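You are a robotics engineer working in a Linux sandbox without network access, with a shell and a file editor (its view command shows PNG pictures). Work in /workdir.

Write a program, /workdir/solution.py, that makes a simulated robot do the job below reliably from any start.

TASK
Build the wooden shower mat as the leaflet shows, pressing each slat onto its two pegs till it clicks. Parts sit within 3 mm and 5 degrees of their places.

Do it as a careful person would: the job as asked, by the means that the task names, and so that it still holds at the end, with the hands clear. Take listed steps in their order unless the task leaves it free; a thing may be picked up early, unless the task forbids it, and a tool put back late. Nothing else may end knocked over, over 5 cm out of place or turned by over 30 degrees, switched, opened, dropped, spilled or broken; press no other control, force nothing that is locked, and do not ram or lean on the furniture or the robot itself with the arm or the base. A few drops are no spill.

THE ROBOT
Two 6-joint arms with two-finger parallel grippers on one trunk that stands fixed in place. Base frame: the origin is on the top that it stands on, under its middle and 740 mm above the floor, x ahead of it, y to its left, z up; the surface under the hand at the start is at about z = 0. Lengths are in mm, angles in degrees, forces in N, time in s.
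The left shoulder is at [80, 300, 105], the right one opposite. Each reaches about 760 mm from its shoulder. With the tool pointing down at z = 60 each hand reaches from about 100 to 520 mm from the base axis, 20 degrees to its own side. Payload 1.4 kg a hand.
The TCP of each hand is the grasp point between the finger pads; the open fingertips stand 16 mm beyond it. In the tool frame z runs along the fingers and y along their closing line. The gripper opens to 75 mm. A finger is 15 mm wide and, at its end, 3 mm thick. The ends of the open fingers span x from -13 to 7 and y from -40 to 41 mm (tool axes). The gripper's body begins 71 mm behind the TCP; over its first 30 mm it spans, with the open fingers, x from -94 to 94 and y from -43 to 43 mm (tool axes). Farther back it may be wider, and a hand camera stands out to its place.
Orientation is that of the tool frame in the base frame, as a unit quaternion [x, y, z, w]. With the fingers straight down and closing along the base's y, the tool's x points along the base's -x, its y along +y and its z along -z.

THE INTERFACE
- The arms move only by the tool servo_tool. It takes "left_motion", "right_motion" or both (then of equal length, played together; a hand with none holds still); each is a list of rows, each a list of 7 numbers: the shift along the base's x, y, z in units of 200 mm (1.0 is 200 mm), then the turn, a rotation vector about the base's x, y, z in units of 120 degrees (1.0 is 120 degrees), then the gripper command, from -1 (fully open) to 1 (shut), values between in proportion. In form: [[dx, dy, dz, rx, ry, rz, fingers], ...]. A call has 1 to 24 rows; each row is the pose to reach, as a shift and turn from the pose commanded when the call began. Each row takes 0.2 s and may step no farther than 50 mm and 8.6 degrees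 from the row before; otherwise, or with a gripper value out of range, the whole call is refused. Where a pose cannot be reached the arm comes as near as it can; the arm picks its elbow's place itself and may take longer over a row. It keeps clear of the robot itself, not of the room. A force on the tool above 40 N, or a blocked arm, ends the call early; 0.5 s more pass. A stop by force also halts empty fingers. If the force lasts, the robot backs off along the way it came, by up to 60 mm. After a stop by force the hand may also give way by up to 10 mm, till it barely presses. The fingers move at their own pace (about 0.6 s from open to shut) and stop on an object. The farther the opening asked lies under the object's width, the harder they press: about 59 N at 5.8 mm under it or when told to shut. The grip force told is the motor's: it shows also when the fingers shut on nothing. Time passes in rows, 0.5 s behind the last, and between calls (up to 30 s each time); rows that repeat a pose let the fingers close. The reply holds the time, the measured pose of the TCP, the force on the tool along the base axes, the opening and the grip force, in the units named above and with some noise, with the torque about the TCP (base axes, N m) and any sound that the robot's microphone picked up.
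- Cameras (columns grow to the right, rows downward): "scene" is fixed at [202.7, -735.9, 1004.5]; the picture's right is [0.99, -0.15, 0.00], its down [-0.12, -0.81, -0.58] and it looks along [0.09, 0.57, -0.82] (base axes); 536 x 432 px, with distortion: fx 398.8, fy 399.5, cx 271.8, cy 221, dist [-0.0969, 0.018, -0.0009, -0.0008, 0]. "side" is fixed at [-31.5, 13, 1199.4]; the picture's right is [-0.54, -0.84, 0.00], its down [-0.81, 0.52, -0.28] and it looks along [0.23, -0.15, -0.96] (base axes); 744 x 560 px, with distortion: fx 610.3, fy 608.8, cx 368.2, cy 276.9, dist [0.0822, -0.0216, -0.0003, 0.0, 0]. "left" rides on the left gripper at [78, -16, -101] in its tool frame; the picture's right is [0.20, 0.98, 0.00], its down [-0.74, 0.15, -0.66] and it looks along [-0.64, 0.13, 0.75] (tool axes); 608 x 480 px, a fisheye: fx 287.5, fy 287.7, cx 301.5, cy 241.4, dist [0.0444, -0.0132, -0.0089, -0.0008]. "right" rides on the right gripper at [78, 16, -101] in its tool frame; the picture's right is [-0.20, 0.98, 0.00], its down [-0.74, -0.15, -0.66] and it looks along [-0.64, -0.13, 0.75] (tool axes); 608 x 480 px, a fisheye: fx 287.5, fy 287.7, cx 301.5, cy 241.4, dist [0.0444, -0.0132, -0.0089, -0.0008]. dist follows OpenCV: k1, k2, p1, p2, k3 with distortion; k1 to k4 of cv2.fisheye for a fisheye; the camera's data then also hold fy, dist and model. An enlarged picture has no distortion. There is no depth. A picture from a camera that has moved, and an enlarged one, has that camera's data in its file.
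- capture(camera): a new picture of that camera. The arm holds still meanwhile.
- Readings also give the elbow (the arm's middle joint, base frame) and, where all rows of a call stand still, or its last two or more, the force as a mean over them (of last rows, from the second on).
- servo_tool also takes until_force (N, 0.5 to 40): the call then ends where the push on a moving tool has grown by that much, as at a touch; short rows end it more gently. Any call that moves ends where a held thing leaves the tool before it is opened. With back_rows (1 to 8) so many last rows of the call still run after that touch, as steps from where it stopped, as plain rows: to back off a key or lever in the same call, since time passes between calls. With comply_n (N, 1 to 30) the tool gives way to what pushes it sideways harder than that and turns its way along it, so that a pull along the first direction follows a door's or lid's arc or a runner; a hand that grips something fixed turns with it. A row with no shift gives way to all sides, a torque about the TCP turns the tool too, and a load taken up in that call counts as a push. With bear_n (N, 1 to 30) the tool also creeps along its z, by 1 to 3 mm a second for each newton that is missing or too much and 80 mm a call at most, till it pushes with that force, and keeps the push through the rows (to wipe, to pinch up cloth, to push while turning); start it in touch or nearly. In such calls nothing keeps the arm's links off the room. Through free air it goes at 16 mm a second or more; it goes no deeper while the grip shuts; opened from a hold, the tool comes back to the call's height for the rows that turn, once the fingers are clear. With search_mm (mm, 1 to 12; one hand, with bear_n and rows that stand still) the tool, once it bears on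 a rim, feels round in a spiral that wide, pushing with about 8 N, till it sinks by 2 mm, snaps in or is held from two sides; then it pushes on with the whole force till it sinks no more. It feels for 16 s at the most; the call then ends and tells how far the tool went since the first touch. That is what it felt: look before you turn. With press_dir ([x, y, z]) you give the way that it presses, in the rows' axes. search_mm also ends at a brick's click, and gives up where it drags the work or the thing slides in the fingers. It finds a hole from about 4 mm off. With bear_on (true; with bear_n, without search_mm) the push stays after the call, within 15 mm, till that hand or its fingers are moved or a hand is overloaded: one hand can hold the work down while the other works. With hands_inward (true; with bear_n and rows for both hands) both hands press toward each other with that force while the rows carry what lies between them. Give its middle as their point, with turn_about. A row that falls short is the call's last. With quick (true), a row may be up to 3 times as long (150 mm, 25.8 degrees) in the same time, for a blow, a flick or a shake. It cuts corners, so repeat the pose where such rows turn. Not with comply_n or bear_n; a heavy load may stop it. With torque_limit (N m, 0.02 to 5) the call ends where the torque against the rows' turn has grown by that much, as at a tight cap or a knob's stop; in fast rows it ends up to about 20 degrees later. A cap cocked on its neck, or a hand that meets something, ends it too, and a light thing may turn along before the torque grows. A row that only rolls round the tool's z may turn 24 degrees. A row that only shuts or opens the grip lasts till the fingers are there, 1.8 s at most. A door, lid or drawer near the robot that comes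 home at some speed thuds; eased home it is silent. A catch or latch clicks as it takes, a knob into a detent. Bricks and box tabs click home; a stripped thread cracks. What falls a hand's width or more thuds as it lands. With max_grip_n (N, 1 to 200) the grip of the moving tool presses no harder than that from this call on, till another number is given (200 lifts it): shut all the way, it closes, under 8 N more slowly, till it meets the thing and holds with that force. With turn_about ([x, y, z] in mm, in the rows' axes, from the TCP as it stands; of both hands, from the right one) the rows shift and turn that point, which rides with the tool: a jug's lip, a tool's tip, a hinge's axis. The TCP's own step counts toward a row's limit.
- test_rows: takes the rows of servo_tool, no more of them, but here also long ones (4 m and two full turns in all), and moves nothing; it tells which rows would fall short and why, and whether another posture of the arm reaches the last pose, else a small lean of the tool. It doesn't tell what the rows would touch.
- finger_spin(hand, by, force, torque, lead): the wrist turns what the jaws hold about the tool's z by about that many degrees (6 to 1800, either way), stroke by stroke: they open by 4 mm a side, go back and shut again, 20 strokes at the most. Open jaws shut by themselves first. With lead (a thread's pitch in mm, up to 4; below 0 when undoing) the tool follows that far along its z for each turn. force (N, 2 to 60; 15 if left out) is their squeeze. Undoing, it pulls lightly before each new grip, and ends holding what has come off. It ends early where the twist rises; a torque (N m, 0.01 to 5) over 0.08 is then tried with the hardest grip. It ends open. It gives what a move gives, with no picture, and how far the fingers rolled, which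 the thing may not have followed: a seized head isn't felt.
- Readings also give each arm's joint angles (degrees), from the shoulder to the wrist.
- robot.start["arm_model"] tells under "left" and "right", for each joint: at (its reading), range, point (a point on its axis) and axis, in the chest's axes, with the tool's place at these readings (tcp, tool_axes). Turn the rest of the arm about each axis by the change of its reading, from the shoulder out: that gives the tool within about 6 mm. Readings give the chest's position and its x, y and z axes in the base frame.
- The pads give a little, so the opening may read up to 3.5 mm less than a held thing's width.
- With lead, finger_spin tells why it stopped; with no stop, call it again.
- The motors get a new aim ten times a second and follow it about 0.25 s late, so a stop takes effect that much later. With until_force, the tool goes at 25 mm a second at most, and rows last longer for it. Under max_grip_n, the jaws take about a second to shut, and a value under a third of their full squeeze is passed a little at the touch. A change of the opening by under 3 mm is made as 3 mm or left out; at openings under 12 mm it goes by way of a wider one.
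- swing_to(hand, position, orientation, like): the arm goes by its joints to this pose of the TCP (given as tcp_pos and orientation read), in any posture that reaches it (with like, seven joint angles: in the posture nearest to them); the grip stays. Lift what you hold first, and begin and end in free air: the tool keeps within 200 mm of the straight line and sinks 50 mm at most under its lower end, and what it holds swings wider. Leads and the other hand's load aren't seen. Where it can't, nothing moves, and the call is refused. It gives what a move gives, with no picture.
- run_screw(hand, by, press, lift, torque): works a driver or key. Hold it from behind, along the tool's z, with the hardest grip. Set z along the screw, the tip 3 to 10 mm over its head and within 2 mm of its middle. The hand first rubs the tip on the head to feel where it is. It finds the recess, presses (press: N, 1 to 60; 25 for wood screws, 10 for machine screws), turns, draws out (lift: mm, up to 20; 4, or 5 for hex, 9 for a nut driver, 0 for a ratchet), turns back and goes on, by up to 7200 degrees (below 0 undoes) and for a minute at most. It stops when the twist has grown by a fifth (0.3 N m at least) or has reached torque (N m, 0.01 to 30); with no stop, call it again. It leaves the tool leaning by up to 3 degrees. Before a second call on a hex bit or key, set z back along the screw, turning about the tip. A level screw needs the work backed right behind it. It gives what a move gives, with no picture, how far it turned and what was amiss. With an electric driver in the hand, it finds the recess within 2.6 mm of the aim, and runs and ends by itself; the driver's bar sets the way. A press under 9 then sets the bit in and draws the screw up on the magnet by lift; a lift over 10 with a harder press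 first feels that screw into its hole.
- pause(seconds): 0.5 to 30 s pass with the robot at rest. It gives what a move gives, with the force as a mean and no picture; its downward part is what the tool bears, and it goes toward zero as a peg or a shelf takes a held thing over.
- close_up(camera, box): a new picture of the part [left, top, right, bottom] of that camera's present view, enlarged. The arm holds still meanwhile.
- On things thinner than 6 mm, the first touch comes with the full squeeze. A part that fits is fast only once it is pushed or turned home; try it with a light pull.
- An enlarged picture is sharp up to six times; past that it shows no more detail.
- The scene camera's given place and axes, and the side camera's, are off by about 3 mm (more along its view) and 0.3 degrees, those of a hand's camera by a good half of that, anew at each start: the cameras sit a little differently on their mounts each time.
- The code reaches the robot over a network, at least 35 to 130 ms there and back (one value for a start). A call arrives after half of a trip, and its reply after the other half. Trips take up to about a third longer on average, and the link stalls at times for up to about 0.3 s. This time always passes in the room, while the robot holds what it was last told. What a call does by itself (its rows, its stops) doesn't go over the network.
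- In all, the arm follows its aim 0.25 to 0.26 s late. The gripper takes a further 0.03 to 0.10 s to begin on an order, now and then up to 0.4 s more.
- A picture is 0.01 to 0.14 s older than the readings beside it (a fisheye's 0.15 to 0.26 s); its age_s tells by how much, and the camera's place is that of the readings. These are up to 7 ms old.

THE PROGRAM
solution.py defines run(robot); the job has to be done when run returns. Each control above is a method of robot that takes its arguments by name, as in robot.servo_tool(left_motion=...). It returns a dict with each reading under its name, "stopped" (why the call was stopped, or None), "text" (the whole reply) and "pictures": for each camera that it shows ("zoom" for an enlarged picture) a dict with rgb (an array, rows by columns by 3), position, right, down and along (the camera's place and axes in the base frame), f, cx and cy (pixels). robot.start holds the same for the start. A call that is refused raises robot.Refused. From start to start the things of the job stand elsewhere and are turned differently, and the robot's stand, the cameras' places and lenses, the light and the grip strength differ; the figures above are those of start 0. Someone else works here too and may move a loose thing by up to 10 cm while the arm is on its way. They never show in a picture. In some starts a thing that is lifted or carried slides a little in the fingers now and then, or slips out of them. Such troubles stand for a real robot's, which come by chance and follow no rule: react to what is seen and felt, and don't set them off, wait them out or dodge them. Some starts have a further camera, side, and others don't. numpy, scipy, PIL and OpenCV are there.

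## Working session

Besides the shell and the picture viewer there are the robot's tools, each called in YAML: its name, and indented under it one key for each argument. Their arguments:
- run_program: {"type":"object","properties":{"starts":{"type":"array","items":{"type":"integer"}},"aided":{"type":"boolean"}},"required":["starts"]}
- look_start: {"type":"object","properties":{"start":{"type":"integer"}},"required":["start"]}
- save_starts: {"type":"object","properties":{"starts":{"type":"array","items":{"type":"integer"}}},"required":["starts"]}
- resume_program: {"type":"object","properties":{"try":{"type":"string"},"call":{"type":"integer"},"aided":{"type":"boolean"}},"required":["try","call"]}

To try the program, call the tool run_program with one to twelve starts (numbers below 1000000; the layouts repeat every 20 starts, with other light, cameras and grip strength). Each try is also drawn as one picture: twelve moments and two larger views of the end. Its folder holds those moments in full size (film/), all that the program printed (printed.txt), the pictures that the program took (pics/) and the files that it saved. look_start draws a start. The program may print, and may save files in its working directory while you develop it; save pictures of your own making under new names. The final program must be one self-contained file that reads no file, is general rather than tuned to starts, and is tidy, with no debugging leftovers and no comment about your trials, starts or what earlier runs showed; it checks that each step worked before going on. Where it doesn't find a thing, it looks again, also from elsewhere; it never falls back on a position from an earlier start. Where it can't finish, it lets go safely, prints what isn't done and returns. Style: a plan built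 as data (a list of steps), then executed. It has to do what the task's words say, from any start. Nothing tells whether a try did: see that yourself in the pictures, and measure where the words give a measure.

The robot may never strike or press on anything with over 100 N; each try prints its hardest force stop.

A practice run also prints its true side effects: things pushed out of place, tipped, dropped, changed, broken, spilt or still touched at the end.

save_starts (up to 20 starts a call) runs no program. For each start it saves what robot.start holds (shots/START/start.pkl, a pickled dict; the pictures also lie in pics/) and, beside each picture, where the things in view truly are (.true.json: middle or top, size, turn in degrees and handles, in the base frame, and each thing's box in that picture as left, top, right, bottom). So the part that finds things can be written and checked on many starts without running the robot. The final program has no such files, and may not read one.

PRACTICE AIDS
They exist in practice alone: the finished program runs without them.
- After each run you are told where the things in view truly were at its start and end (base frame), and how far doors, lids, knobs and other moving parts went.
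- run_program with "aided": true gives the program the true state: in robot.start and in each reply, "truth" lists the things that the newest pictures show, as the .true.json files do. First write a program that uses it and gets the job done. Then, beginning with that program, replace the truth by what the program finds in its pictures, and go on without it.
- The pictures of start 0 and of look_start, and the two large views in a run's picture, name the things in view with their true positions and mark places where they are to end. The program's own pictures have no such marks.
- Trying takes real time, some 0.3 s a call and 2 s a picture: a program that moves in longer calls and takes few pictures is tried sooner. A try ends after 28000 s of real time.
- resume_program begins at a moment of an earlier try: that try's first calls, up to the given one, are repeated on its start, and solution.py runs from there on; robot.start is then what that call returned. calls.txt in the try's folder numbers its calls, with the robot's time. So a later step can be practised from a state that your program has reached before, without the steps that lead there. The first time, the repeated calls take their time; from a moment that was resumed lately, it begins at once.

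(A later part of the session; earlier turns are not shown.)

```bash
cd /workdir && cat src/b_vision.py
```

```text
# ---------------------------------------------------------------- the kit (mm, in the grid's frame)

SLAT = np.array([140.0, 40.0, 16.0])
BOARD_TOP, BAR_TOP, PEG_TOP, STOP_TOP = 12.0, 18.0, 28.0, 18.5
HOME_HEIGHT = 26.8      # of the middle of a slat that has clicked
BOARD_HALF = (165.0, 430.0)
LEAFLET_HALF = 250.0
PEG_RADIUS, PEG_OFFSET = 4.4, 45.0
COLOURS = {"cream": (190, 158, 110), "orange": (165, 93, 48), "brown": (72, 48, 38),
           "board": (125, 128, 118), "bar": (54, 54, 54), "peg": (205, 200, 190),
           "stop": (200, 158, 50), "table": (190, 172, 142), "other": (40, 40, 40)}
MATERIALS = list(COLOURS)
WOODS = MATERIALS[:3]


def box(frame, size, material):
    return frame, np.asarray(size, float) / 2, MATERIALS.index(material)


def block(x, y, length, width, low, high, material, yaw=0.0):
    return box(flat_pose(0, 0, 0, yaw) @ pose((x, y, (low + high) / 2)), (length, width, high - low), material)


def moved(frame, boxes):
    return [(frame @ own, half, material) for own, half, material in boxes]


def slat_model(colour):
    return [box(np.eye(4), SLAT, colour)]


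def seat_pose(quarter, across):
    """Where a slat sits when it is home."""
    return flat_pose(0, 0, 0, 90 * quarter) @ pose((76, across, HOME_HEIGHT))


def grid_model():
    boxes = [block(0, 0, 304, 6, BOARD_TOP, BAR_TOP, "bar", yaw) for yaw in (0, 90)]
    for yaw in (0, 90, 180, 270):
        boxes.append(block(149, 0, 6, 304, BOARD_TOP, BAR_TOP, "bar", yaw))
        boxes += [block(x, 76, 16, 152, BOARD_TOP, BAR_TOP, "bar", yaw) for x in (31, 121)]
        boxes += [block(76, y, 152, 6, BOARD_TOP, BAR_TOP - 1, "bar", yaw) for y in (26, 76, 126)]
    return boxes


def stop_model():
    return [block(157, y, 8, length, BOARD_TOP, STOP_TOP, "stop", yaw)
            for yaw in (0, 90, 180, 270) for y, length in ((0, 36), (142, 38), (-142, 38))]


def board_model():
    return [block(0, 0, 2 * BOARD_HALF[0], 2 * BOARD_HALF[1], 0, BOARD_TOP, "board"),
            block(0, 0, 3000, 3000, -20, 0, "table")]


def leaflet_model():
    """The room behind the grid that is left to the leaflet, which leans back there."""
    return [box(pose((270, 0, 133), turn((0, -54, 0))), (326, 2 * LEAFLET_HALF, 4), "other")]


PEGS = np.array([apply(seat_pose(quarter, across), (along, 0, 0))[:2]
                 for quarter in range(4) for across in (26, 76, 126) for along in (-PEG_OFFSET, PEG_OFFSET)])


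def peg_model():
    return [block(x, y, 2 * PEG_RADIUS, 2 * PEG_RADIUS, BAR_TOP, PEG_TOP, "peg") for x, y in PEGS]


# ---------------------------------------------------------------- pictures

def features(rgb):
    """Brightness and two hues on a log scale, where light and colour cast only add a constant."""
    red, green, blue = np.moveaxis(np.log(np.asarray(rgb, np.float32) + 10), -1, 0)
    return np.stack([(red + green + blue) / 6, 1.5 * (red - green), green - blue], -1)


LOOKS = features(list(COLOURS.values()))
FINGER = np.array([(x, y, z) for z, xs, ys in ((18, (-6, 7), (-1.5, 5)), (-7, (-30, 8), (-1.5, 10)),
                                               (-62, (-62, 10), (-1.5, 31)))
                   for x in xs for y in ys], float)


class View:
    """A picture with its camera's pose; for a hand's camera, with the parts that the hand hides."""

    def __init__(self, picture, tool=None, gap=None):
        self.rgb = picture["rgb"]
        self.image = features(cv2.GaussianBlur(self.rgb.astype(np.float32), (0, 0), 0.7))
        axes = np.array([picture["right"], picture["down"], picture["along"]]).T
        self.camera = pose(picture["position"], Rotation.from_matrix(axes).as_matrix())
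        self.focal = np.array([picture["f"], picture.get("fy", picture["f"])])
        self.centre = np.array([picture["cx"], picture["cy"]])
        self.model, self.dist = picture.get("model"), picture.get("dist")
        self.tool, self.tint = tool, np.zeros(3)
        self.clear = np.full(self.rgb.shape[:2], 255, np.uint8)
        if self.model == "fisheye":
            cv2.circle(self.clear, tuple(int(c) for c in self.centre), 515, 0, 400)
        if tool is not None:
            self.hide_hand(gap)
        self.clear = cv2.erode(self.clear, np.ones((5, 5), np.uint8), borderValue=0)

    def correct(self, tool):
        """Carry the camera along to a better estimate of the tool's pose."""
        self.camera, self.tool = tool @ inverse(self.tool) @ self.camera, tool

    def hide_hand(self, gap):
        shares = np.linspace(0, 1, 8)[:, None, None, None]
        for side in (-1, 1):
            corners = (FINGER + (0, gap / 2, 0)) * (1, side, 1)
            points = (corners[:, None] * shares + corners[None] * (1 - shares)).reshape(-1, 3)
            hull = cv2.convexHull(self.project(apply(self.tool, points)).round().astype(np.int32))
            cv2.fillConvexPoly(self.clear, hull, 0)
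        rim = self.project(apply(self.tool, [(18, y, -70) for y in np.linspace(-70, 70, 15)]))
        below = rim[[-1, 0]] * (3, 1) + (-2 * self.centre[0], 4 * self.rgb.shape[0])
        cv2.fillPoly(self.clear, [np.vstack([rim, below]).round().astype(np.int32)], 0)

    def project(self, points):
        x, y, z = np.moveaxis(apply(inverse(self.camera), points), -1, 0)
        if self.model == "fisheye":
            radius = np.maximum(np.hypot(x, y), 1e-9)
            angle = np.minimum(np.arctan2(radius, z), 1.4)
            scale = angle * np.polyval(np.r_[self.dist[::-1], 1], angle ** 2) / radius
            x, y = x * scale, y * scale
        else:
            x, y = x / np.maximum(z, 1.0), y / np.maximum(z, 1.0)
            if self.model is not None:
                k1, k2, p1, p2, k3 = self.dist
                r2 = np.minimum(x * x + y * y, 2.0)
                scale = 1 + r2 * (k1 + r2 * (k2 + r2 * k3))
                x, y = (x * scale + 2 * p1 * x * y + p2 * (r2 + 2 * x * x),
                        y * scale + p1 * (r2 + 2 * y * y) + 2 * p2 * x * y)
        return np.clip(np.stack([x, y], -1) * self.focal + self.centre, -1e4, 1e4)

    def sample(self, pixels):
        pixels = pixels.astype(np.float32)
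        return cv2.remap(self.image, pixels[..., 0], pixels[..., 1], cv2.INTER_LINEAR,
                         borderMode=cv2.BORDER_REPLICATE)

    def shows(self, pixels):
        height, width = self.clear.shape
        columns, rows = np.moveaxis(pixels.round().astype(int), -1, 0)
        return self.clear[rows.clip(0, height - 1), columns.clip(0, width - 1)] > 0


def cast(eye, targets, boxes):
    """The first box on the way from the eye through each target (-1: none), and its depth (1: the target)."""
    rays = (targets - eye).astype(np.float32)
    depth, first = np.full(len(rays), np.inf, np.float32), np.full(len(rays), -1)
    for index, (frame, half, _) in enumerate(boxes):
        origin = ((eye - frame[:3, 3]) @ frame[:3, :3]).astype(np.float32)[:, None]
        slope = 1 / (frame[:3, :3].T.astype(np.float32) @ rays.T + np.float32(1e-9))
        middle, reach = -origin * slope, np.abs(slope) * half.astype(np.float32)[:, None]
        enter, leave = (middle - reach).max(0), (middle + reach).min(0)
        hit = (enter < leave) & (enter > 0) & (enter < depth)
        depth[hit], first[hit] = enter[hit], index
    return first, depth


def outline(boxes, eye, spacing):
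    """Points on the boxes' outlines as seen from the eye, with the edge's direction and the box's number."""
    points, directions, owners = [np.zeros((0, 3))], [np.zeros((0, 3))], [np.zeros(0, int)]
    for index, (frame, half, material) in enumerate(boxes):
        if MATERIALS[material] in ("peg", "table", "other"):
            continue
        local_eye = apply(inverse(frame), eye)
        for axis, a, b in ((0, 1, 2), (1, 2, 0), (2, 0, 1)):
            count = max(2, int(2 * half[axis] / spacing))
            for sign_a, sign_b in itertools.product((-1, 1), repeat=2):
                if (sign_a * local_eye[a] > half[a]) == (sign_b * local_eye[b] > half[b]):
                    continue
                line = np.zeros((count, 3))
                line[:, axis] = ((np.arange(count) + 0.5) * 2 / count - 1) * half[axis]
                line[:, a], line[:, b] = sign_a * half[a], sign_b * half[b]
                points.append(apply(frame, line))
                directions.append(np.tile(frame[:3, axis], (count, 1)))
                owners.append(np.full(count, index))
    return np.vstack(points), np.vstack(directions), np.concatenate(owners)


class Edges:
    """The visible edges of a body in one view, and where the picture has them."""

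    def __init__(self, view, body, others, spacing, reach):
        self.view = view
        eye, boxes = view.camera[:3, 3], body + others
        points, directions, owners = outline(body, eye, spacing)
        keep = view.shows(view.project(points))
        points, directions, owners = points[keep], directions[keep], owners[keep]
        across = np.cross(directions, points - eye)
        across /= np.linalg.norm(across, axis=1, keepdims=True)
        pixels = view.project(points)
        tangents = view.project(points + 0.1 * directions) - pixels
        normals = tangents[:, ::-1] * (1, -1) / np.linalg.norm(tangents, axis=1, keepdims=True)
        scale = ((view.project(points + 0.1 * across) - pixels) * normals).sum(1) * 10
        across = across / scale[:, None]
        materials = np.array([material for _, _, material in boxes] + [-1])
        hits = [cast(eye, points + across * offset, boxes) for offset in (-2.5, -0.3, 0.3, 2.5)]
        seen = [materials[first] for first, _ in hits]
        keep = (seen[0] == seen[1]) & (seen[2] == seen[3]) & (seen[1] != seen[2])
        keep &= np.minimum(hits[1][1], hits[2][1]) > 1 - 12 / np.linalg.norm(points - eye, axis=1)
        keep &= (hits[1][0] == owners) | (hits[2][0] == owners)
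        for side in seen[1:3]:
            keep &= (side >= 0) & (side != MATERIALS.index("peg")) & (side != MATERIALS.index("other"))
        self.points, self.normals, self.pixels = points[keep], normals[keep], pixels[keep]
        self.directions, self.owners, self.scale = directions[keep], owners[keep], np.abs(scale[keep])
        self.sides = np.stack([seen[1][keep], seen[2][keep]], 1)
        self.found = self.search(LOOKS[self.sides[:, 1]] - LOOKS[self.sides[:, 0]], reach)

    def search(self, contrast, reach):
        """Up to three places along each normal (pixels; far off: none) with the expected change of colour."""
        if not len(self.points):
            return np.zeros((0, 3))
        offsets = np.arange(-reach - 2.5, reach + 2.6, 0.5)
        line = self.pixels[:, None] + offsets[:, None] * self.normals[:, None]
        along = self.normals[:, None, ::-1] * (1, -1)
        profile = sum(self.view.sample(line + shift * along) for shift in (-1, 0, 1)) / 3
        size = np.linalg.norm(contrast, axis=1, keepdims=True)
        change = profile[:, 4:] - profile[:, :-4]
        score = (change * (contrast / size)[:, None]).sum(2)
        alike = score > 0.5 * np.linalg.norm(change, axis=2)
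        score = np.where(self.view.shows(line[:, 2:-2]), score, 0)
        left, middle, right = score[:, :-2], score[:, 1:-1], score[:, 2:]
        peak = (middle > left) & (middle >= right) & alike[:, 1:-1] & (left != 0) & (right != 0)
        peak &= middle > np.maximum(0.15 * size, 0.025)
        strength = np.where(peak, middle, 0)
        strength[strength < 0.4 * strength.max(1, keepdims=True)] = 0
        place = offsets[3:-3] + 0.25 * (left - right) / np.minimum(left - 2 * middle + right, -1e-9)
        best = np.argsort(-strength, axis=1)[:, :3]
        return np.where(np.take_along_axis(strength, best, 1) > 0, np.take_along_axis(place, best, 1), 1e3)

    def residuals(self, change):
        """How far each edge point lies from the nearest place found, once the body has moved by change."""
        shift = ((self.view.project(apply(change, self.points)) - self.pixels) * self.normals).sum(1)
        misses = self.found - shift[:, None]
        return np.take_along_axis(misses, np.abs(misses).argmin(1)[:, None], 1)[:, 0]

    def jacobian(self, pivot):
        gradient = np.stack([((self.view.project(self.points + 0.1 * axis) - self.pixels) * self.normals).sum(1)
                             for axis in np.eye(3)], 1) * 10
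        return np.hstack([gradient, np.radians(np.cross(self.points - pivot, gradient))])


class Fit:
    """The pose of a body that best matches the edges in some views, starting from a guess.

    doubt: how far off the guess may be (mm and degrees, in the guess's own axes, about pivot).
    reaches: how far the edges are searched in each round (pixels).
    """

    def __init__(self, views, model, guess, doubt, others=(), reaches=(12, 6, 3), spacing=3.0, pivot=None):
        pivot = guess[:3, 3] if pivot is None else pivot
        axes = np.kron(np.eye(2), guess[:3, :3])
        prior = axes @ np.diag(4 / np.asarray(doubt, float) ** 2) @ axes.T
        self.pose, total = guess, np.zeros(6)
        for reach in reaches:
            fixed = others(self.pose) if callable(others) else list(others)
            self.edges = [Edges(view, moved(self.pose, model), fixed, spacing, reach) for view in views]
            jacobian = np.vstack([edges.jacobian(pivot + total[:3]) for edges in self.edges])
            about, step = pose(pivot + total[:3]), np.zeros(6)
            for width in np.geomspace(reach * 1.2, max(reach / 3, 1.2), 8):
                change = displaced(about, step) @ inverse(about)
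                misses = np.concatenate([edges.residuals(change) for edges in self.edges])
                weights = np.maximum(1 - (misses / width) ** 2, 0) ** 2 / max(width / 2, 1) ** 2
                self.information = (jacobian.T * weights) @ jacobian
                step = step + np.linalg.solve(self.information + prior,
                                              jacobian.T @ (weights * misses) - prior @ (total + step))
            change = displaced(about, step) @ inverse(about)
            self.pose, total = change @ self.pose, total + step
        self.misses = np.concatenate([edges.residuals(change) for edges in self.edges])
        self.count = int((np.abs(self.misses) < 1.5).sum())
        self.share = self.count / max(len(self.misses), 1)
        self.score = np.maximum(1 - (self.misses / 1.5) ** 2, 0).sum() * self.share
        self.spread = np.sqrt(np.diag(axes.T @ np.linalg.inv(self.information + prior) @ axes)) * 2


def fit_slat(views, colour, guess, doubt, others, reaches):
    """The best fit of a slat near a guess; if it matches only in part, it is tried farther along its axis."""
    fits = [Fit(views, slat_model(colour), guess, doubt, others, reaches, spacing=2.0)]
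    shifts = (0, -8, 8, -16, 16, -26, 26) if 0.4 < fits[0].share < 0.9 else (0,)
    fits += [Fit(views, slat_model(colour), fits[0].pose @ pose((shift, 0, 0)), doubt, others, reaches, spacing=2.0)
             for shift in shifts[1:]]
    return max(zip(fits, shifts), key=lambda choice: choice[0].score * (1 - abs(choice[1]) / 200))[0]


def plane_points(frame, half_x, half_y, step):
    """A raster of points in a frame's xy plane; rows go along x, columns along y."""
    xs, ys = (np.arange(-round(half / step), round(half / step) + 1) * step for half in (half_x, half_y))
    return apply(frame, np.stack(np.meshgrid(xs, ys, [0.0], indexing="ij"), -1)[:, :, 0])


def detail(image, valid, width):
    """The image less its local mean, so that soft shadows drop out."""
    weight = valid.astype(np.float32)[..., None]
    mean = cv2.GaussianBlur(image * weight, (0, 0), width)
    mean /= cv2.GaussianBlur(weight, (0, 0), width)[..., None] + 1e-3
    return cv2.GaussianBlur((image - mean) * weight, (0, 0), 0.8)


def peaks(score, count, spacing):
    """The indices of the highest local maxima of a map, best first."""
    top = score == cv2.dilate(score, np.ones((spacing, spacing), np.uint8))
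    places = np.argwhere(top)
    return places[np.argsort(-score[top])[:count]]


def grid_shifts(view, model, guess, others, radius, count):
    """Likely poses of the grid near a guess, by matching its pattern in the plane of its bars."""
    step, eye = 2.0, view.camera[:3, 3]
    margin = int(radius / step)
    points = plane_points(raised(guess, BAR_TOP), 180, 180, step)
    boxes = moved(guess, model)
    first, _ = cast(eye, points.reshape(-1, 3), boxes)
    expected = LOOKS[np.array([material for _, _, material in boxes])[first]].reshape(points.shape)
    expected = detail(expected, np.ones(points.shape[:2]), 8)
    wide = plane_points(raised(guess, BAR_TOP), 180 + margin * step, 180 + margin * step, step)
    pixels = view.project(wide)
    valid = view.shows(pixels) & (cast(eye, wide.reshape(-1, 3), others)[0] < 0).reshape(wide.shape[:2])
    rays = wide - eye
    steepness = (np.abs(rays[..., 2]) / np.linalg.norm(rays, axis=2)).astype(np.float32)
    seen = detail(view.sample(pixels), valid, 8) * steepness[..., None] ** 2
    score = cv2.matchTemplate(seen, expected, cv2.TM_CCORR)
    return [guess @ pose((*(place - margin) * step, 0)) for place in peaks(score, count, 5)]


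def slat_marks(view, plane, half_x, half_y, count, hidden=()):
    """Places in a plane where a slat-sized patch is more wood-coloured than all that is round it."""
    step, marks = 2.5, []
    points = plane_points(plane, half_x + 85, half_y + 85, step)
    pixels = view.project(points)
    valid = view.shows(pixels)
    valid &= (cast(view.camera[:3, 3], points.reshape(-1, 3), hidden)[0] < 0).reshape(valid.shape)
    wood = view.sample(pixels) @ np.float32([-0.3, 1.0, 1.3])
    layers = np.stack([wood * valid, valid], -1).astype(np.float32)
    middle = (np.array(wood.shape[::-1]) - 1) / 2
    for yaw in range(0, 180, 5):
        cos, sin = abs(np.cos(np.radians(yaw))), abs(np.sin(np.radians(yaw)))
        size = (np.array([[cos, sin], [sin, cos]]) @ wood.shape[::-1]).astype(int)
        warp = cv2.getRotationMatrix2D(tuple(middle), -yaw, 1)
        warp[:, 2] += (size - 1) / 2 - middle
        turned = cv2.warpAffine(layers, warp, tuple(size))

        def patch(length, width, along=0, across=0):
            sums = np.roll(cv2.blur(turned, (width, length)), (-along, -across), (0, 1))
            return sums[..., 0] / (sums[..., 1] + 1e-3), sums[..., 1]

        pairs = [((17, 9, along, 0), (17, 3, along, side * 11)) for along in (-18, 0, 18) for side in (-1, 1)]
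        pairs += [((9, 9, end * 21, 0), (3, 11, end * 31, 0)) for end in (-1, 1)]
        score = 0
        for inner, outer in pairs:
            (inside, inside_seen), (outside, outside_seen) = patch(*inner), patch(*outer)
            contrast = (inside - outside) / (np.abs(inside - outside) + 0.2)
            score = score + np.where(np.minimum(inside_seen, outside_seen) > 0.4, contrast, 0.15) / len(pairs)
        back = cv2.invertAffineTransform(warp)
        for row, column in peaks(score.astype(np.float32), 3 * count, 15):
            y, x = (back @ (column, row, 1) - middle) * step
            if abs(x) <= half_x and abs(y) <= half_y and score[row, column] > 0.3:
                marks.append((score[row, column], plane @ flat_pose(x, y, 0, yaw)))
    chosen = []
    for _, mark in sorted(marks, key=lambda mark: -mark[0]):
        if len(chosen) < count and not any(overlapping(mark, other) for other in chosen):
            chosen.append(mark)
    return chosen


def axis_distance(one, other):
    """The least distance between the long axes of two slats, seen from above."""
    line = np.linspace(-50, 50, 21)[:, None] * (1, 0, 0)
    return np.linalg.norm((apply(one, line)[:, None] - apply(other, line)[None])[..., :2], axis=2).min()


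def overlapping(one, other):
    return axis_distance(one, other) < 28


def heights(points, boxes):
    """The height of the highest box under each point."""
    eye = np.r_[points[:, :2].mean(0), 3000.0]
    return eye[2] * (1 - np.minimum(cast(eye, points * (1, 1, 0) + (0, 0, BOARD_TOP), boxes)[1], 1.1)
                     * (1 - BOARD_TOP / eye[2]))


def resting_poses(mark, supports):
    """The ways a slat can lie on these supports at a place that is known to a few mm, likeliest first."""
    level = flat_pose(*mark[:2, 3], 0, yaw_of(mark))
    underside = plane_points(pose((0, 0, -SLAT[2] / 2)), 70, 20, 2.0).reshape(-1, 3)
    supports = [one for one in supports if norm(one[0][:2, 3] - mark[:2, 3]) < norm(one[1]) + 75]
    poses = []
    for probe in apply(level, [(0, 0, 0), (0, 5, 0), (0, -5, 0), (8, 0, 0), (-8, 0, 0)]):
        frame = level
        for _ in range(3):
            points = apply(frame, underside)
            points[:, 2] = heights(points, supports).round(1)
            planes = ConvexHull(np.vstack([points, probe - (0, 0, 50)]), qhull_options="QJ").equations
            planes = planes[planes[:, 2] > 0.75]
            plane = planes[np.argmin(-(planes[:, :2] @ probe[:2] + planes[:, 3]) / planes[:, 2])]
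            along = np.cross(np.cross((0, 0, 1), level[:3, 0]), plane[:3])
            along /= norm(along)
            height = (SLAT[2] / 2 - plane[:2] @ level[:2, 3] - plane[3]) / plane[2]
            frame = pose((*level[:2, 3], height), np.array([along, np.cross(plane[:3], along), plane[:3]]).T)
            if tilt_of(frame) < 12:
                break
        if all(norm(difference(frame, other)) > 3 for other in poses):
            poses.append(frame)
    return poses


def tint_of(view, grid):
    """How the light and the camera shift colours in this picture, from the look of the board."""
    pixels = view.project(plane_points(raised(grid, BOARD_TOP), 155, 420, 6))
    looks = view.sample(pixels)[view.shows(pixels)]
    if len(looks) < 100:
        return np.zeros(3)
    looks = looks[looks[:, 0] > np.percentile(looks[:, 0], 35)]
    return np.median(looks[looks[:, 1] <= np.percentile(looks[:, 1], 50)], axis=0) - LOOKS[MATERIALS.index("board")]


def slat_colour(views, frame, hidden):
    """The material that the top of a slat lying there looks like, or None if too little of it shows."""
    points = plane_points(frame @ pose((0, 0, SLAT[2] / 2)), 55, 12, 3).reshape(-1, 1, 3)
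    looks = []
    for view in views:
        pixels = view.project(points)
        depth = cast(view.camera[:3, 3], points[:, 0], hidden)[1]
        looks.append(view.sample(pixels)[view.shows(pixels) & (depth[:, None] > 1)] - view.tint)
    looks = np.vstack(looks)
    if len(looks) < 60:
        return None
    distances = np.linalg.norm((LOOKS - np.median(looks, axis=0)) * (0.5, 1, 1), axis=1)
    distances[[MATERIALS.index(name) for name in ("stop", "peg", "table")]] = np.inf
    return MATERIALS[distances.argmin()] if distances.min() < 0.4 else "other"
```

```bash
cd /workdir && cat src/c_arm.py
```

```text
# ---------------------------------------------------------------- an arm

PLAY = np.array([0.4, 1.4, 0.95, 1.1, 0.9, 0.85])            # degrees by which friction lets a joint trail
JERK = np.array([0.18, 0.25, 0.25, 0.25, 0.15, 0.18])        # degrees by which a moved joint misses, as it sticks and slips
SLACK = np.array([1.0, 1.0, 2.0, 1.3, 1.3, 0.7])             # errors of the tool that matter alike (mm, degrees)
STIFFNESS = np.array([1.4, 1.4, 1.4, 0.175, 0.175, 0.175])   # N m per degree of trailing
OPEN = 75.0
TRAVEL_HEIGHT = 62.0                                         # of the lowest point of hand and slat


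def corners(low, high):
    return np.array(list(itertools.product(*zip(low, high))), float)


HAND_BODY = np.vstack([list(itertools.product((-94, 0, 94), (-43, 0, 43), (-115, -71))),
                       corners((-50, -62, -62), (10, 62, -62))])


class Setback(Exception):
    """Something did not work out; the step can be tried again."""


class Arm:
    """One arm: what it was told, what it reads, and how far its readings are known to be off."""

    def __init__(self, robot, hand):
        self.robot, self.hand = robot, hand
        self.side = 1 if hand == "left" else -1
        self.chain = Chain(robot.start, hand)
        self.heard = ""
        self.read(robot.start)
        self.command, self.opening = self.tool, OPEN
        self.play, self.sag = PLAY, np.zeros(6)     # half the width of each joint's friction band, and its middle
        self.adrift = False     # after a stop the commanded pose is known only roughly
        self.error, self.lessons = np.zeros(6), []
        self.middle = []        # where held slats were seen along the tool's y: the fingers' true middle
        self.held = None        # the held slat, with its pose in the tool's frame
        self.parked = False

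    def read(self, reply):
        self.heard += str(reply.get("heard", ""))
        self.force = norm(reply[self.hand + "_ft_force"])
        self.tool = pose(reply[self.hand + "_tcp_pos"],
                         Rotation.from_quat(reply[self.hand + "_orientation"]).as_matrix())
        self.gap = reply[self.hand + "_finger_gap"]
        self.angles = self.chain.solve(self.tool, np.array(reply[self.hand + "_joint angles"])[self.chain.used],
                                       margin=-5)[0]

    def learn(self, true_tool):
        """Note how far the joints truly are from their readings in this posture."""
        self.error = self.chain.solve(true_tool, self.angles + self.error, margin=-20)[0] - self.angles
        self.lessons = [lesson for lesson in self.lessons if norm(lesson[0] - self.angles) > 15]
        self.lessons.append((self.angles, self.error))

    def expected_error(self, angles):
        if not self.lessons:
            return np.zeros(6)
        places, errors = (np.array(column) for column in zip(*self.lessons))
        weights = 1 / (0.5 + np.linalg.norm((places - angles) / (60, 15, 25, 25, 30, 90), axis=1)) ** 3
        return weights @ errors / weights.sum()

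    def true_tool(self):
        return self.chain.forward(self.angles + self.error)

    def posture_for(self, target):
        """The readings at which the tool is expected to be at a distant target, and their miss."""
        angles = self.chain.facing(target)
        for _ in range(2):
            angles, miss = self.chain.solve(target, angles, self.expected_error(angles), 2.0)
        return angles, miss

    def outline(self):
        """The outermost points of the hand and of what it holds, in the tool's frame."""
        points = [HAND_BODY, corners((-4, -self.opening / 2 - 3, 16), (4, self.opening / 2 + 3, 16))]
        if self.held is not None:
            points.append(apply(self.held.pose, corners(-SLAT / 2, SLAT / 2)))
        return np.vstack(points)

    def boxes(self):
        """Boxes round the arm, for what it hides from a fixed camera."""
        tool, points, _ = self.chain.joints(self.angles + self.error)
        boxes = [box(tool @ pose((0, 0, -130)), (190, 100, 130), "other"),
                 box(tool @ pose((-15, 0, -25)), (60, 110, 80), "other")]
        for start, end in zip(np.vstack([points[0] * (1, 1, 0), points[1:5]]), points[1:]):
            lie = Rotation.align_vectors([end - start], [(1, 0, 0)])[0].as_matrix()
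            boxes.append(box(pose((start + end) / 2, lie), (norm(end - start) + 60, 70, 70), "other"))
        return boxes

    def send(self, poses):
        """Play these poses as rows."""
        for first in range(0, len(poses), 24):
            part = poses[first:first + 24]
            rows = [(difference(self.command, one) / (200, 200, 200, 120, 120, 120)).tolist()
                    + [1 - 2 * self.opening / OPEN] for one in part]
            reply = self.robot.servo_tool(**{self.hand + "_motion": rows})
            self.read(reply)
            trace('  send', self.hand, len(part), 'cmd-q', self.chain.solve(part[-1], self.angles, margin=-5)[0] - self.angles, 'F', reply[self.hand + '_ft_force'], 'gap', self.gap, reply['stopped'] or '', extra(reply))  #DBG
            if reply["stopped"] or any(words in reply["text"] for words in ("out of reach", "short")):
                self.command, self.adrift = self.tool, True
                raise Setback(reply["stopped"] or "the arm fell short")
            self.command = part[-1]
            if self.held and not self.holding():
                raise Setback("the slat slipped out")

    def holding(self):
        return abs(self.gap - SLAT[1]) < 4.5

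    def drive(self, legs):
        """Command the joints along legs of (angles, mm a row at most)."""
        poses, start = [], self.commanded()
        for end, pace in legs:
            end = np.clip(end, self.chain.limits[:, 0] + 0.3, self.chain.limits[:, 1] - 0.3)
            dense = [self.chain.forward(angles) for angles in np.linspace(start, end, 9)]
            steps = np.array([difference(a, b) for a, b in zip(dense, dense[1:])]) * 8
            count = int(max(np.linalg.norm(steps[:, :3], axis=1).max() / pace,
                            np.linalg.norm(steps[:, 3:], axis=1).max() / 6.5)) + 1
            poses += [self.chain.forward(angles) for angles in np.linspace(start, end, count + 1)[1:]]
            start = end
        self.send(poses + poses[-1:])

    def feel(self):
        """Rock all joints to and fro in free air: they trail alike both ways, which shows what is commanded."""
        middle, trails = self.commanded(), []
        for sense in (1, -1):
            self.drive([(middle + sense * (1.2 + 2 * PLAY) * (1, 1, -1, 1, 1, 1), 10.0)])
            trails.append(self.commanded() - self.angles)
        self.command = self.chain.forward(self.commanded() - np.mean(trails, axis=0) + self.sag)
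        self.adrift = False

    def follow(self, way, pace):
        """Lead the joints through these angles, commanding each ahead by what its friction takes."""
        angles, lead, legs = self.angles, np.zeros(6), []
        for goal in way:
            lead = np.where(np.abs(goal - angles) > 0.05, np.sign(goal - angles) * self.play, lead)
            if not legs:
                legs.append((angles + self.sag + 0.8 * lead, 40.0))
            legs.append((goal + self.sag + lead, pace))
            angles = goal
        self.drive(legs)

    def step_toward(self, target):
        """The change of angles that gets nearest to a target, leaving still the joints whose jerk would spoil it."""
        jacobian = self.chain.jacobian(self.angles + self.error)[1] / SLACK[:, None]
        miss = jacobian @ (self.chain.solve(target, self.angles, self.error, 1.0)[0] - self.angles)
        choices = []
        for moving in itertools.product((0, 1), repeat=6):
            step = np.linalg.lstsq(jacobian * moving, miss, rcond=None)[0] * moving
            choices.append((norm(jacobian @ step - miss) ** 2 + norm(jacobian * JERK * moving) ** 2, step))
        return min(choices, key=lambda choice: choice[0])[1]

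    def glide(self, target, pace=4.0, tries=1):
        """A short straight move of the true tool in free air, corrected by the readings."""
        for _ in range(tries):
            step = self.step_toward(target)
            if not step.any():
                break
            goal = self.angles + step
            self.follow([goal], pace)
            short = (goal - self.angles) * (step != 0)
            self.sag = np.clip(self.sag + 0.35 * short, -0.6 * PLAY, 0.6 * PLAY)
            self.play = np.clip(self.play + 0.25 * short * np.sign(step), 0.6 * PLAY, 1.7 * PLAY)
            trace('    step', step, 'short', short, 'miss', difference(target, self.true_tool()), 'sag', self.sag, 'play', self.play)  #DBG

    def travel(self, goal, overshoot):
        """Go to a posture at travel height, drawing back by what overshoot(points) asks on the way."""
        way, outline = [], self.outline()
        count = int(np.abs((goal - self.angles) / (4, 4, 5, 5, 5, 6)).max()) + 1
        for angles in np.linspace(self.angles, goal, count + 1):
            error = self.expected_error(angles) if way else self.error
            tool = self.chain.forward(angles + error)
            points = apply(tool, outline)
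            shift = np.array([-overshoot(points) if way else 0, 0, max(TRAVEL_HEIGHT - points[:, 2].min(), 0)])
            way.append(self.chain.solve(pose(shift) @ tool, angles, error, 2.0)[0])
        self.parked = False
        try:
            self.follow(way, 38.0)
        finally:
            self.error = self.expected_error(self.angles)

    def commanded(self):
        return self.chain.solve(self.command, self.angles, margin=-5)[0]

    def bear(self, angles, force):
        """Command the joints so far beyond these angles that the tool presses straight down with this force."""
        levers = np.degrees(self.chain.jacobian(angles + self.error)[1][2]) / 1000
        self.drive([(angles - force * levers / STIFFNESS, 6.0)])

    def grip(self, opening):
        self.opening = opening
        self.send([self.command] * 4)

    def view(self):
        reply = self.robot.capture(camera=self.hand)
        self.heard += str(reply.get("heard", ""))
        view = View(reply["pictures"][self.hand], self.tool, self.gap)
        view.correct(self.true_tool())
        return view
```

```bash
cd /workdir && cat src/d_bench.py src/e_plan.py
```

```text
# ---------------------------------------------------------------- what lies where

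KIT = grid_model() + stop_model() + board_model() + peg_model() + leaflet_model()


class Slat:
    """A loose slat as it was last seen; evidence tells how well."""

    def __init__(self, colour, frame, evidence):
        self.colour, self.pose, self.evidence = colour, frame, evidence

    def boxes(self):
        return moved(self.pose, slat_model(self.colour))


class Bench:
    """The grid on its board, the slats that are home on it, and the loose ones."""

    def __init__(self):
        self.grid = None
        self.seated = []        # (pose in the grid's frame, colour)
        self.loose = []

    def kit(self):
        return KIT + [one for seat, colour in self.seated for one in moved(seat, slat_model(colour))]

    def loose_boxes(self, without=None):
        return [one for slat in self.loose if slat is not without for one in slat.boxes()]

    def find_grid(self, view, hidden):
        """The grid's level pose as a fixed camera sees it, or None."""
        for yaw in sorted(range(-44, 45, 4), key=abs):
            for guess in grid_shifts(view, self.kit(), flat_pose(350, 0, 0, yaw), hidden, 180, 2):
                fit = Fit([view], self.kit(), guess, (10, 10, 0.01, 0.01, 0.01, 3), hidden, reaches=(8, 4, 3))
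                if fit.share > 0.55 and fit.count > 150:
                    return fit.pose
        return None

    def register(self, views, guess, hidden):
        """Put the pictures of one fixed camera where the grid shows that they were taken from."""
        fit = Fit(views, self.kit(), guess, (10, 10, 10, 0.6, 0.6, 1), hidden, reaches=(6, 3))
        for view in views:
            view.camera = self.grid @ inverse(fit.pose) @ view.camera

    def examine(self, views, mark, others):
        """The slat that best explains the views near a place, or None."""
        best = None
        for _ in range(2):
            for rank, guess in enumerate(resting_poses(mark, [one for one in others if MATERIALS[one[2]] != "other"])):
                colour = slat_colour(views, guess, others)
                if colour not in WOODS:
                    continue
                fit = fit_slat(views, colour, guess, (8, 8, 1.5, 1.5 + tilt_of(guess) / 4, 1.5, 6), others, (10, 5, 3))
                evidence = fit.score * (0.9 if rank else 1)
                if (fit.share > 0.55 and evidence > (best.evidence if best else 30)
                        and slat_colour(views, fit.pose, others) == colour):
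                    best = Slat(colour, fit.pose, evidence)
            if best is None or norm(difference(mark, best.pose)[[0, 1, 5]]) < 2:
                break
            mark = best.pose
        return best

    def slats_in(self, views, plane, half_x, half_y, hidden):
        """The loose slats that some views show near a plane, round its origin."""
        fixed = moved(self.grid, self.kit()) + hidden
        marks = []
        for view in views:
            view.tint = tint_of(view, self.grid)
            marks += enumerate(slat_marks(view, plane, half_x, half_y, 9,
                                          hidden + moved(self.grid, self.kit()[len(KIT) - 1:])))
        found = []
        for _, mark in sorted(marks, key=lambda ranked: ranked[0]):
            if not any(overlapping(mark, other.pose) for other in found):
                slat = self.examine(views, mark, fixed + [one for other in found for one in other.boxes()])
                if slat and not any(overlapping(slat.pose, other.pose) for other in found):
                    found.append(slat)
        return found

    def search(self, views, centre, half_x, half_y, hidden=(), heights=(24,)):
        """Bring the list of loose slats up to date with what some views show round a place."""
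        for height in heights:
            plane = pose((*centre[:2], height), self.grid[:3, :3])
            for slat in self.slats_in(views, plane, half_x, half_y, list(hidden)):
                rivals = [other for other in self.loose if overlapping(slat.pose, other.pose)]
                if all(slat.evidence > min(other.evidence, 60) for other in rivals):
                    self.loose = [other for other in self.loose if other not in rivals] + [slat]
        for slat in list(self.loose):
            if np.all(np.abs(apply(inverse(plane), slat.pose[:3, 3])[:2]) < (half_x, half_y)):
                in_front = moved(self.grid, self.kit()) + self.loose_boxes(slat) + list(hidden)
                if slat_colour(views, slat.pose, in_front) not in (None, slat.colour):
                    trace('  gone', slat.colour, slat.pose[:3, 3])  #DBG
                    self.loose.remove(slat)
        trace('  loose', ' | '.join(f'{s.colour[0]} {s.pose[0, 3]:.0f},{s.pose[1, 3]:.0f},{s.pose[2, 3]:.0f} y{yaw_of(s.pose) % 180:.0f} t{tilt_of(s.pose):.0f} e{s.evidence:.0f}' for s in sorted(self.loose, key=lambda s: (s.colour, s.pose[1, 3]))))  #DBG

    def overshoot(self, points):
        """How far points reach into the room of the leaflet."""
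        if self.grid is None:
            return 0.0
        x, y, z = apply(inverse(self.grid), points).T
        return max(np.minimum(x - BOARD_HALF[0] - 0.6 * z, 2 * (LEAFLET_HALF + 15 - np.abs(y))).max(), 0)


# ---------------------------------------------------------------- choosing arm, slat and grasp

HALF_TURN = flat_pose(0, 0, 0, 180)
GRIPS = [(along, pitch) for along in (0, -13, 13, -26, 26) for pitch in (8, 0, 15, -8, 22, -15, 29, -23)]
FINGER_SIDES = np.array([(x, thickness, z) for z, thickness, xs in (
    (16, 3.0, (-4, 4)), (11, 3.9, (-9, 0, 5)), (6, 4.7, (-14, -4, 6)), (-7, 7.0, (-28, -10, 8))) for x in xs])


def grasp_pose(along, pitch, roll=0.0, depth=10.0):
    """The tool in a slat's frame, its fingertips at this place along the slat and this deep under its top."""
    return (pose((along, 0, SLAT[2] / 2 - depth), turn((roll, 0, 0)) @ pointing_down(0, pitch))
            @ pose((0, 0, -16)))


def distance_to(boxes, points):
    """The least distance from any of the points to any of the boxes; below zero if one lies inside."""
    least = np.inf
    for frame, half, _ in boxes:
        beyond = np.abs((points - frame[:3, 3]) @ frame[:3, :3]) - half
        least = min(least, (np.linalg.norm(np.maximum(beyond, 0), axis=1) + np.minimum(beyond.max(1), 0)).min())
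    return least


def near(boxes, frame, radius):
    return [one for one in boxes if distance_to([one], frame[None, :3, 3]) < radius]


def strain(arm, tool, bench):
    """How awkward it is for an arm to work at this pose of the tool; infinite if it can't."""
    outward = (tool[:3, 3] - arm.chain.points[0]) * (1, 1, 0)
    if norm(outward) > 660:
        return np.inf
    body = apply(tool, HAND_BODY)
    from_base = min(np.linalg.norm(body[:, :2] - arm.chain.points[0, :2], axis=1).min(), norm(outward) - 66)
    if from_base < 76 or body[:, 2].min() < 42:
        return np.inf
    angles, miss = arm.posture_for(pose(outward / norm(outward) * 5 + (0, 0, 14)) @ tool)
    if miss > 0.5:
        return np.inf
    room = np.abs(arm.chain.limits - angles[:, None]).min(1) / (5, 5, 14, 6, 5, 5)
    return 10 * np.exp(-room).sum() + 15 * np.exp((80 - from_base) / 10) + bench.overshoot(body) / 3


class Grasp:
    """A way for an arm to take a slat: tool is the hand's pose in the slat's frame."""

    def __init__(self, arm, slat, grip, tool, opening, cost):
        self.arm, self.slat, self.grip, self.tool, self.opening, self.cost = arm, slat, grip, tool, opening, cost

    def target(self, height):
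        """The tool's pose this high above the grasp, with the fingers' true middle over the slat's."""
        return raised(self.slat.pose @ self.tool @ pose((0, -np.median(self.arm.middle or [0]), 0)), height)


def grasps(arm, slat, bench):
    """The best grasp of a slat for each grip, where the arm reaches it and the fingers have room."""
    if norm(slat.pose[:2, 3] - arm.chain.points[0, :2]) > 680:
        return []
    obstacles = near(moved(bench.grid, bench.kit()) + bench.loose_boxes(slat), slat.pose, 90)
    best = {}
    for flip in (np.eye(4), HALF_TURN):
        lean = np.degrees(np.arcsin((slat.pose @ flip)[2, 1]))
        for grip in GRIPS:
            choices = []
            for roll, depth, opening in itertools.product((0, -10 * np.sign(lean)) if abs(lean) > 14 else (0,),
                                                          (10, 8), (58, 52, 47)):
                tool = flip @ grasp_pose(*grip, roll, depth)
                sides = FINGER_SIDES + (0, opening / 2, 0)
                room = distance_to(obstacles, apply(slat.pose @ tool, np.vstack([sides, sides * (1, -1, 1)])))
                slack = (opening - SLAT[1]) / 2 - abs(roll) / 8
                cost = 8 * np.exp(-min(room, 6) / 2) + 8 * np.exp(-slack / 2) + (10 - depth) / 2 + abs(roll) / 20
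                choices.append((cost if room > -1 else np.inf, opening, tool))
            cost, opening, tool = min(choices, key=lambda choice: choice[0])
            if cost < np.inf:
                cost += strain(arm, slat.pose @ tool, bench) + (grip[0] / 20) ** 2 + ((grip[1] - 6) / 16) ** 2
            if cost < (best[grip].cost if grip in best else np.inf):
                best[grip] = Grasp(arm, slat, grip, tool, opening, cost)
    return list(best.values())


def placing(arm, place, held, bench):
    """The strain of putting a held slat at a place, and that place, turned end for end if that is easier."""
    return min(((strain(arm, end @ inverse(held), bench), end) for end in (place, place @ HALF_TURN)),
               key=lambda choice: choice[0])


def squared(held, middle):
    """A slat's pose in the tool's frame once the closing fingers have turned it square to themselves."""
    across = np.array([0, np.sign(held[1, 1]), 0])
    along = np.cross(across, held[:3, 2]) / norm(np.cross(across, held[:3, 2]))
    return pose((held[0, 3], middle, held[2, 3]), np.array([along, across, np.cross(along, across)]).T)


def finger_middle(held):
    """Where a held slat's axis passes the fingertips, along the tool's y."""
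    return held[1, 3] - held[1, 0] * held[0, 3] / held[0, 0]
```

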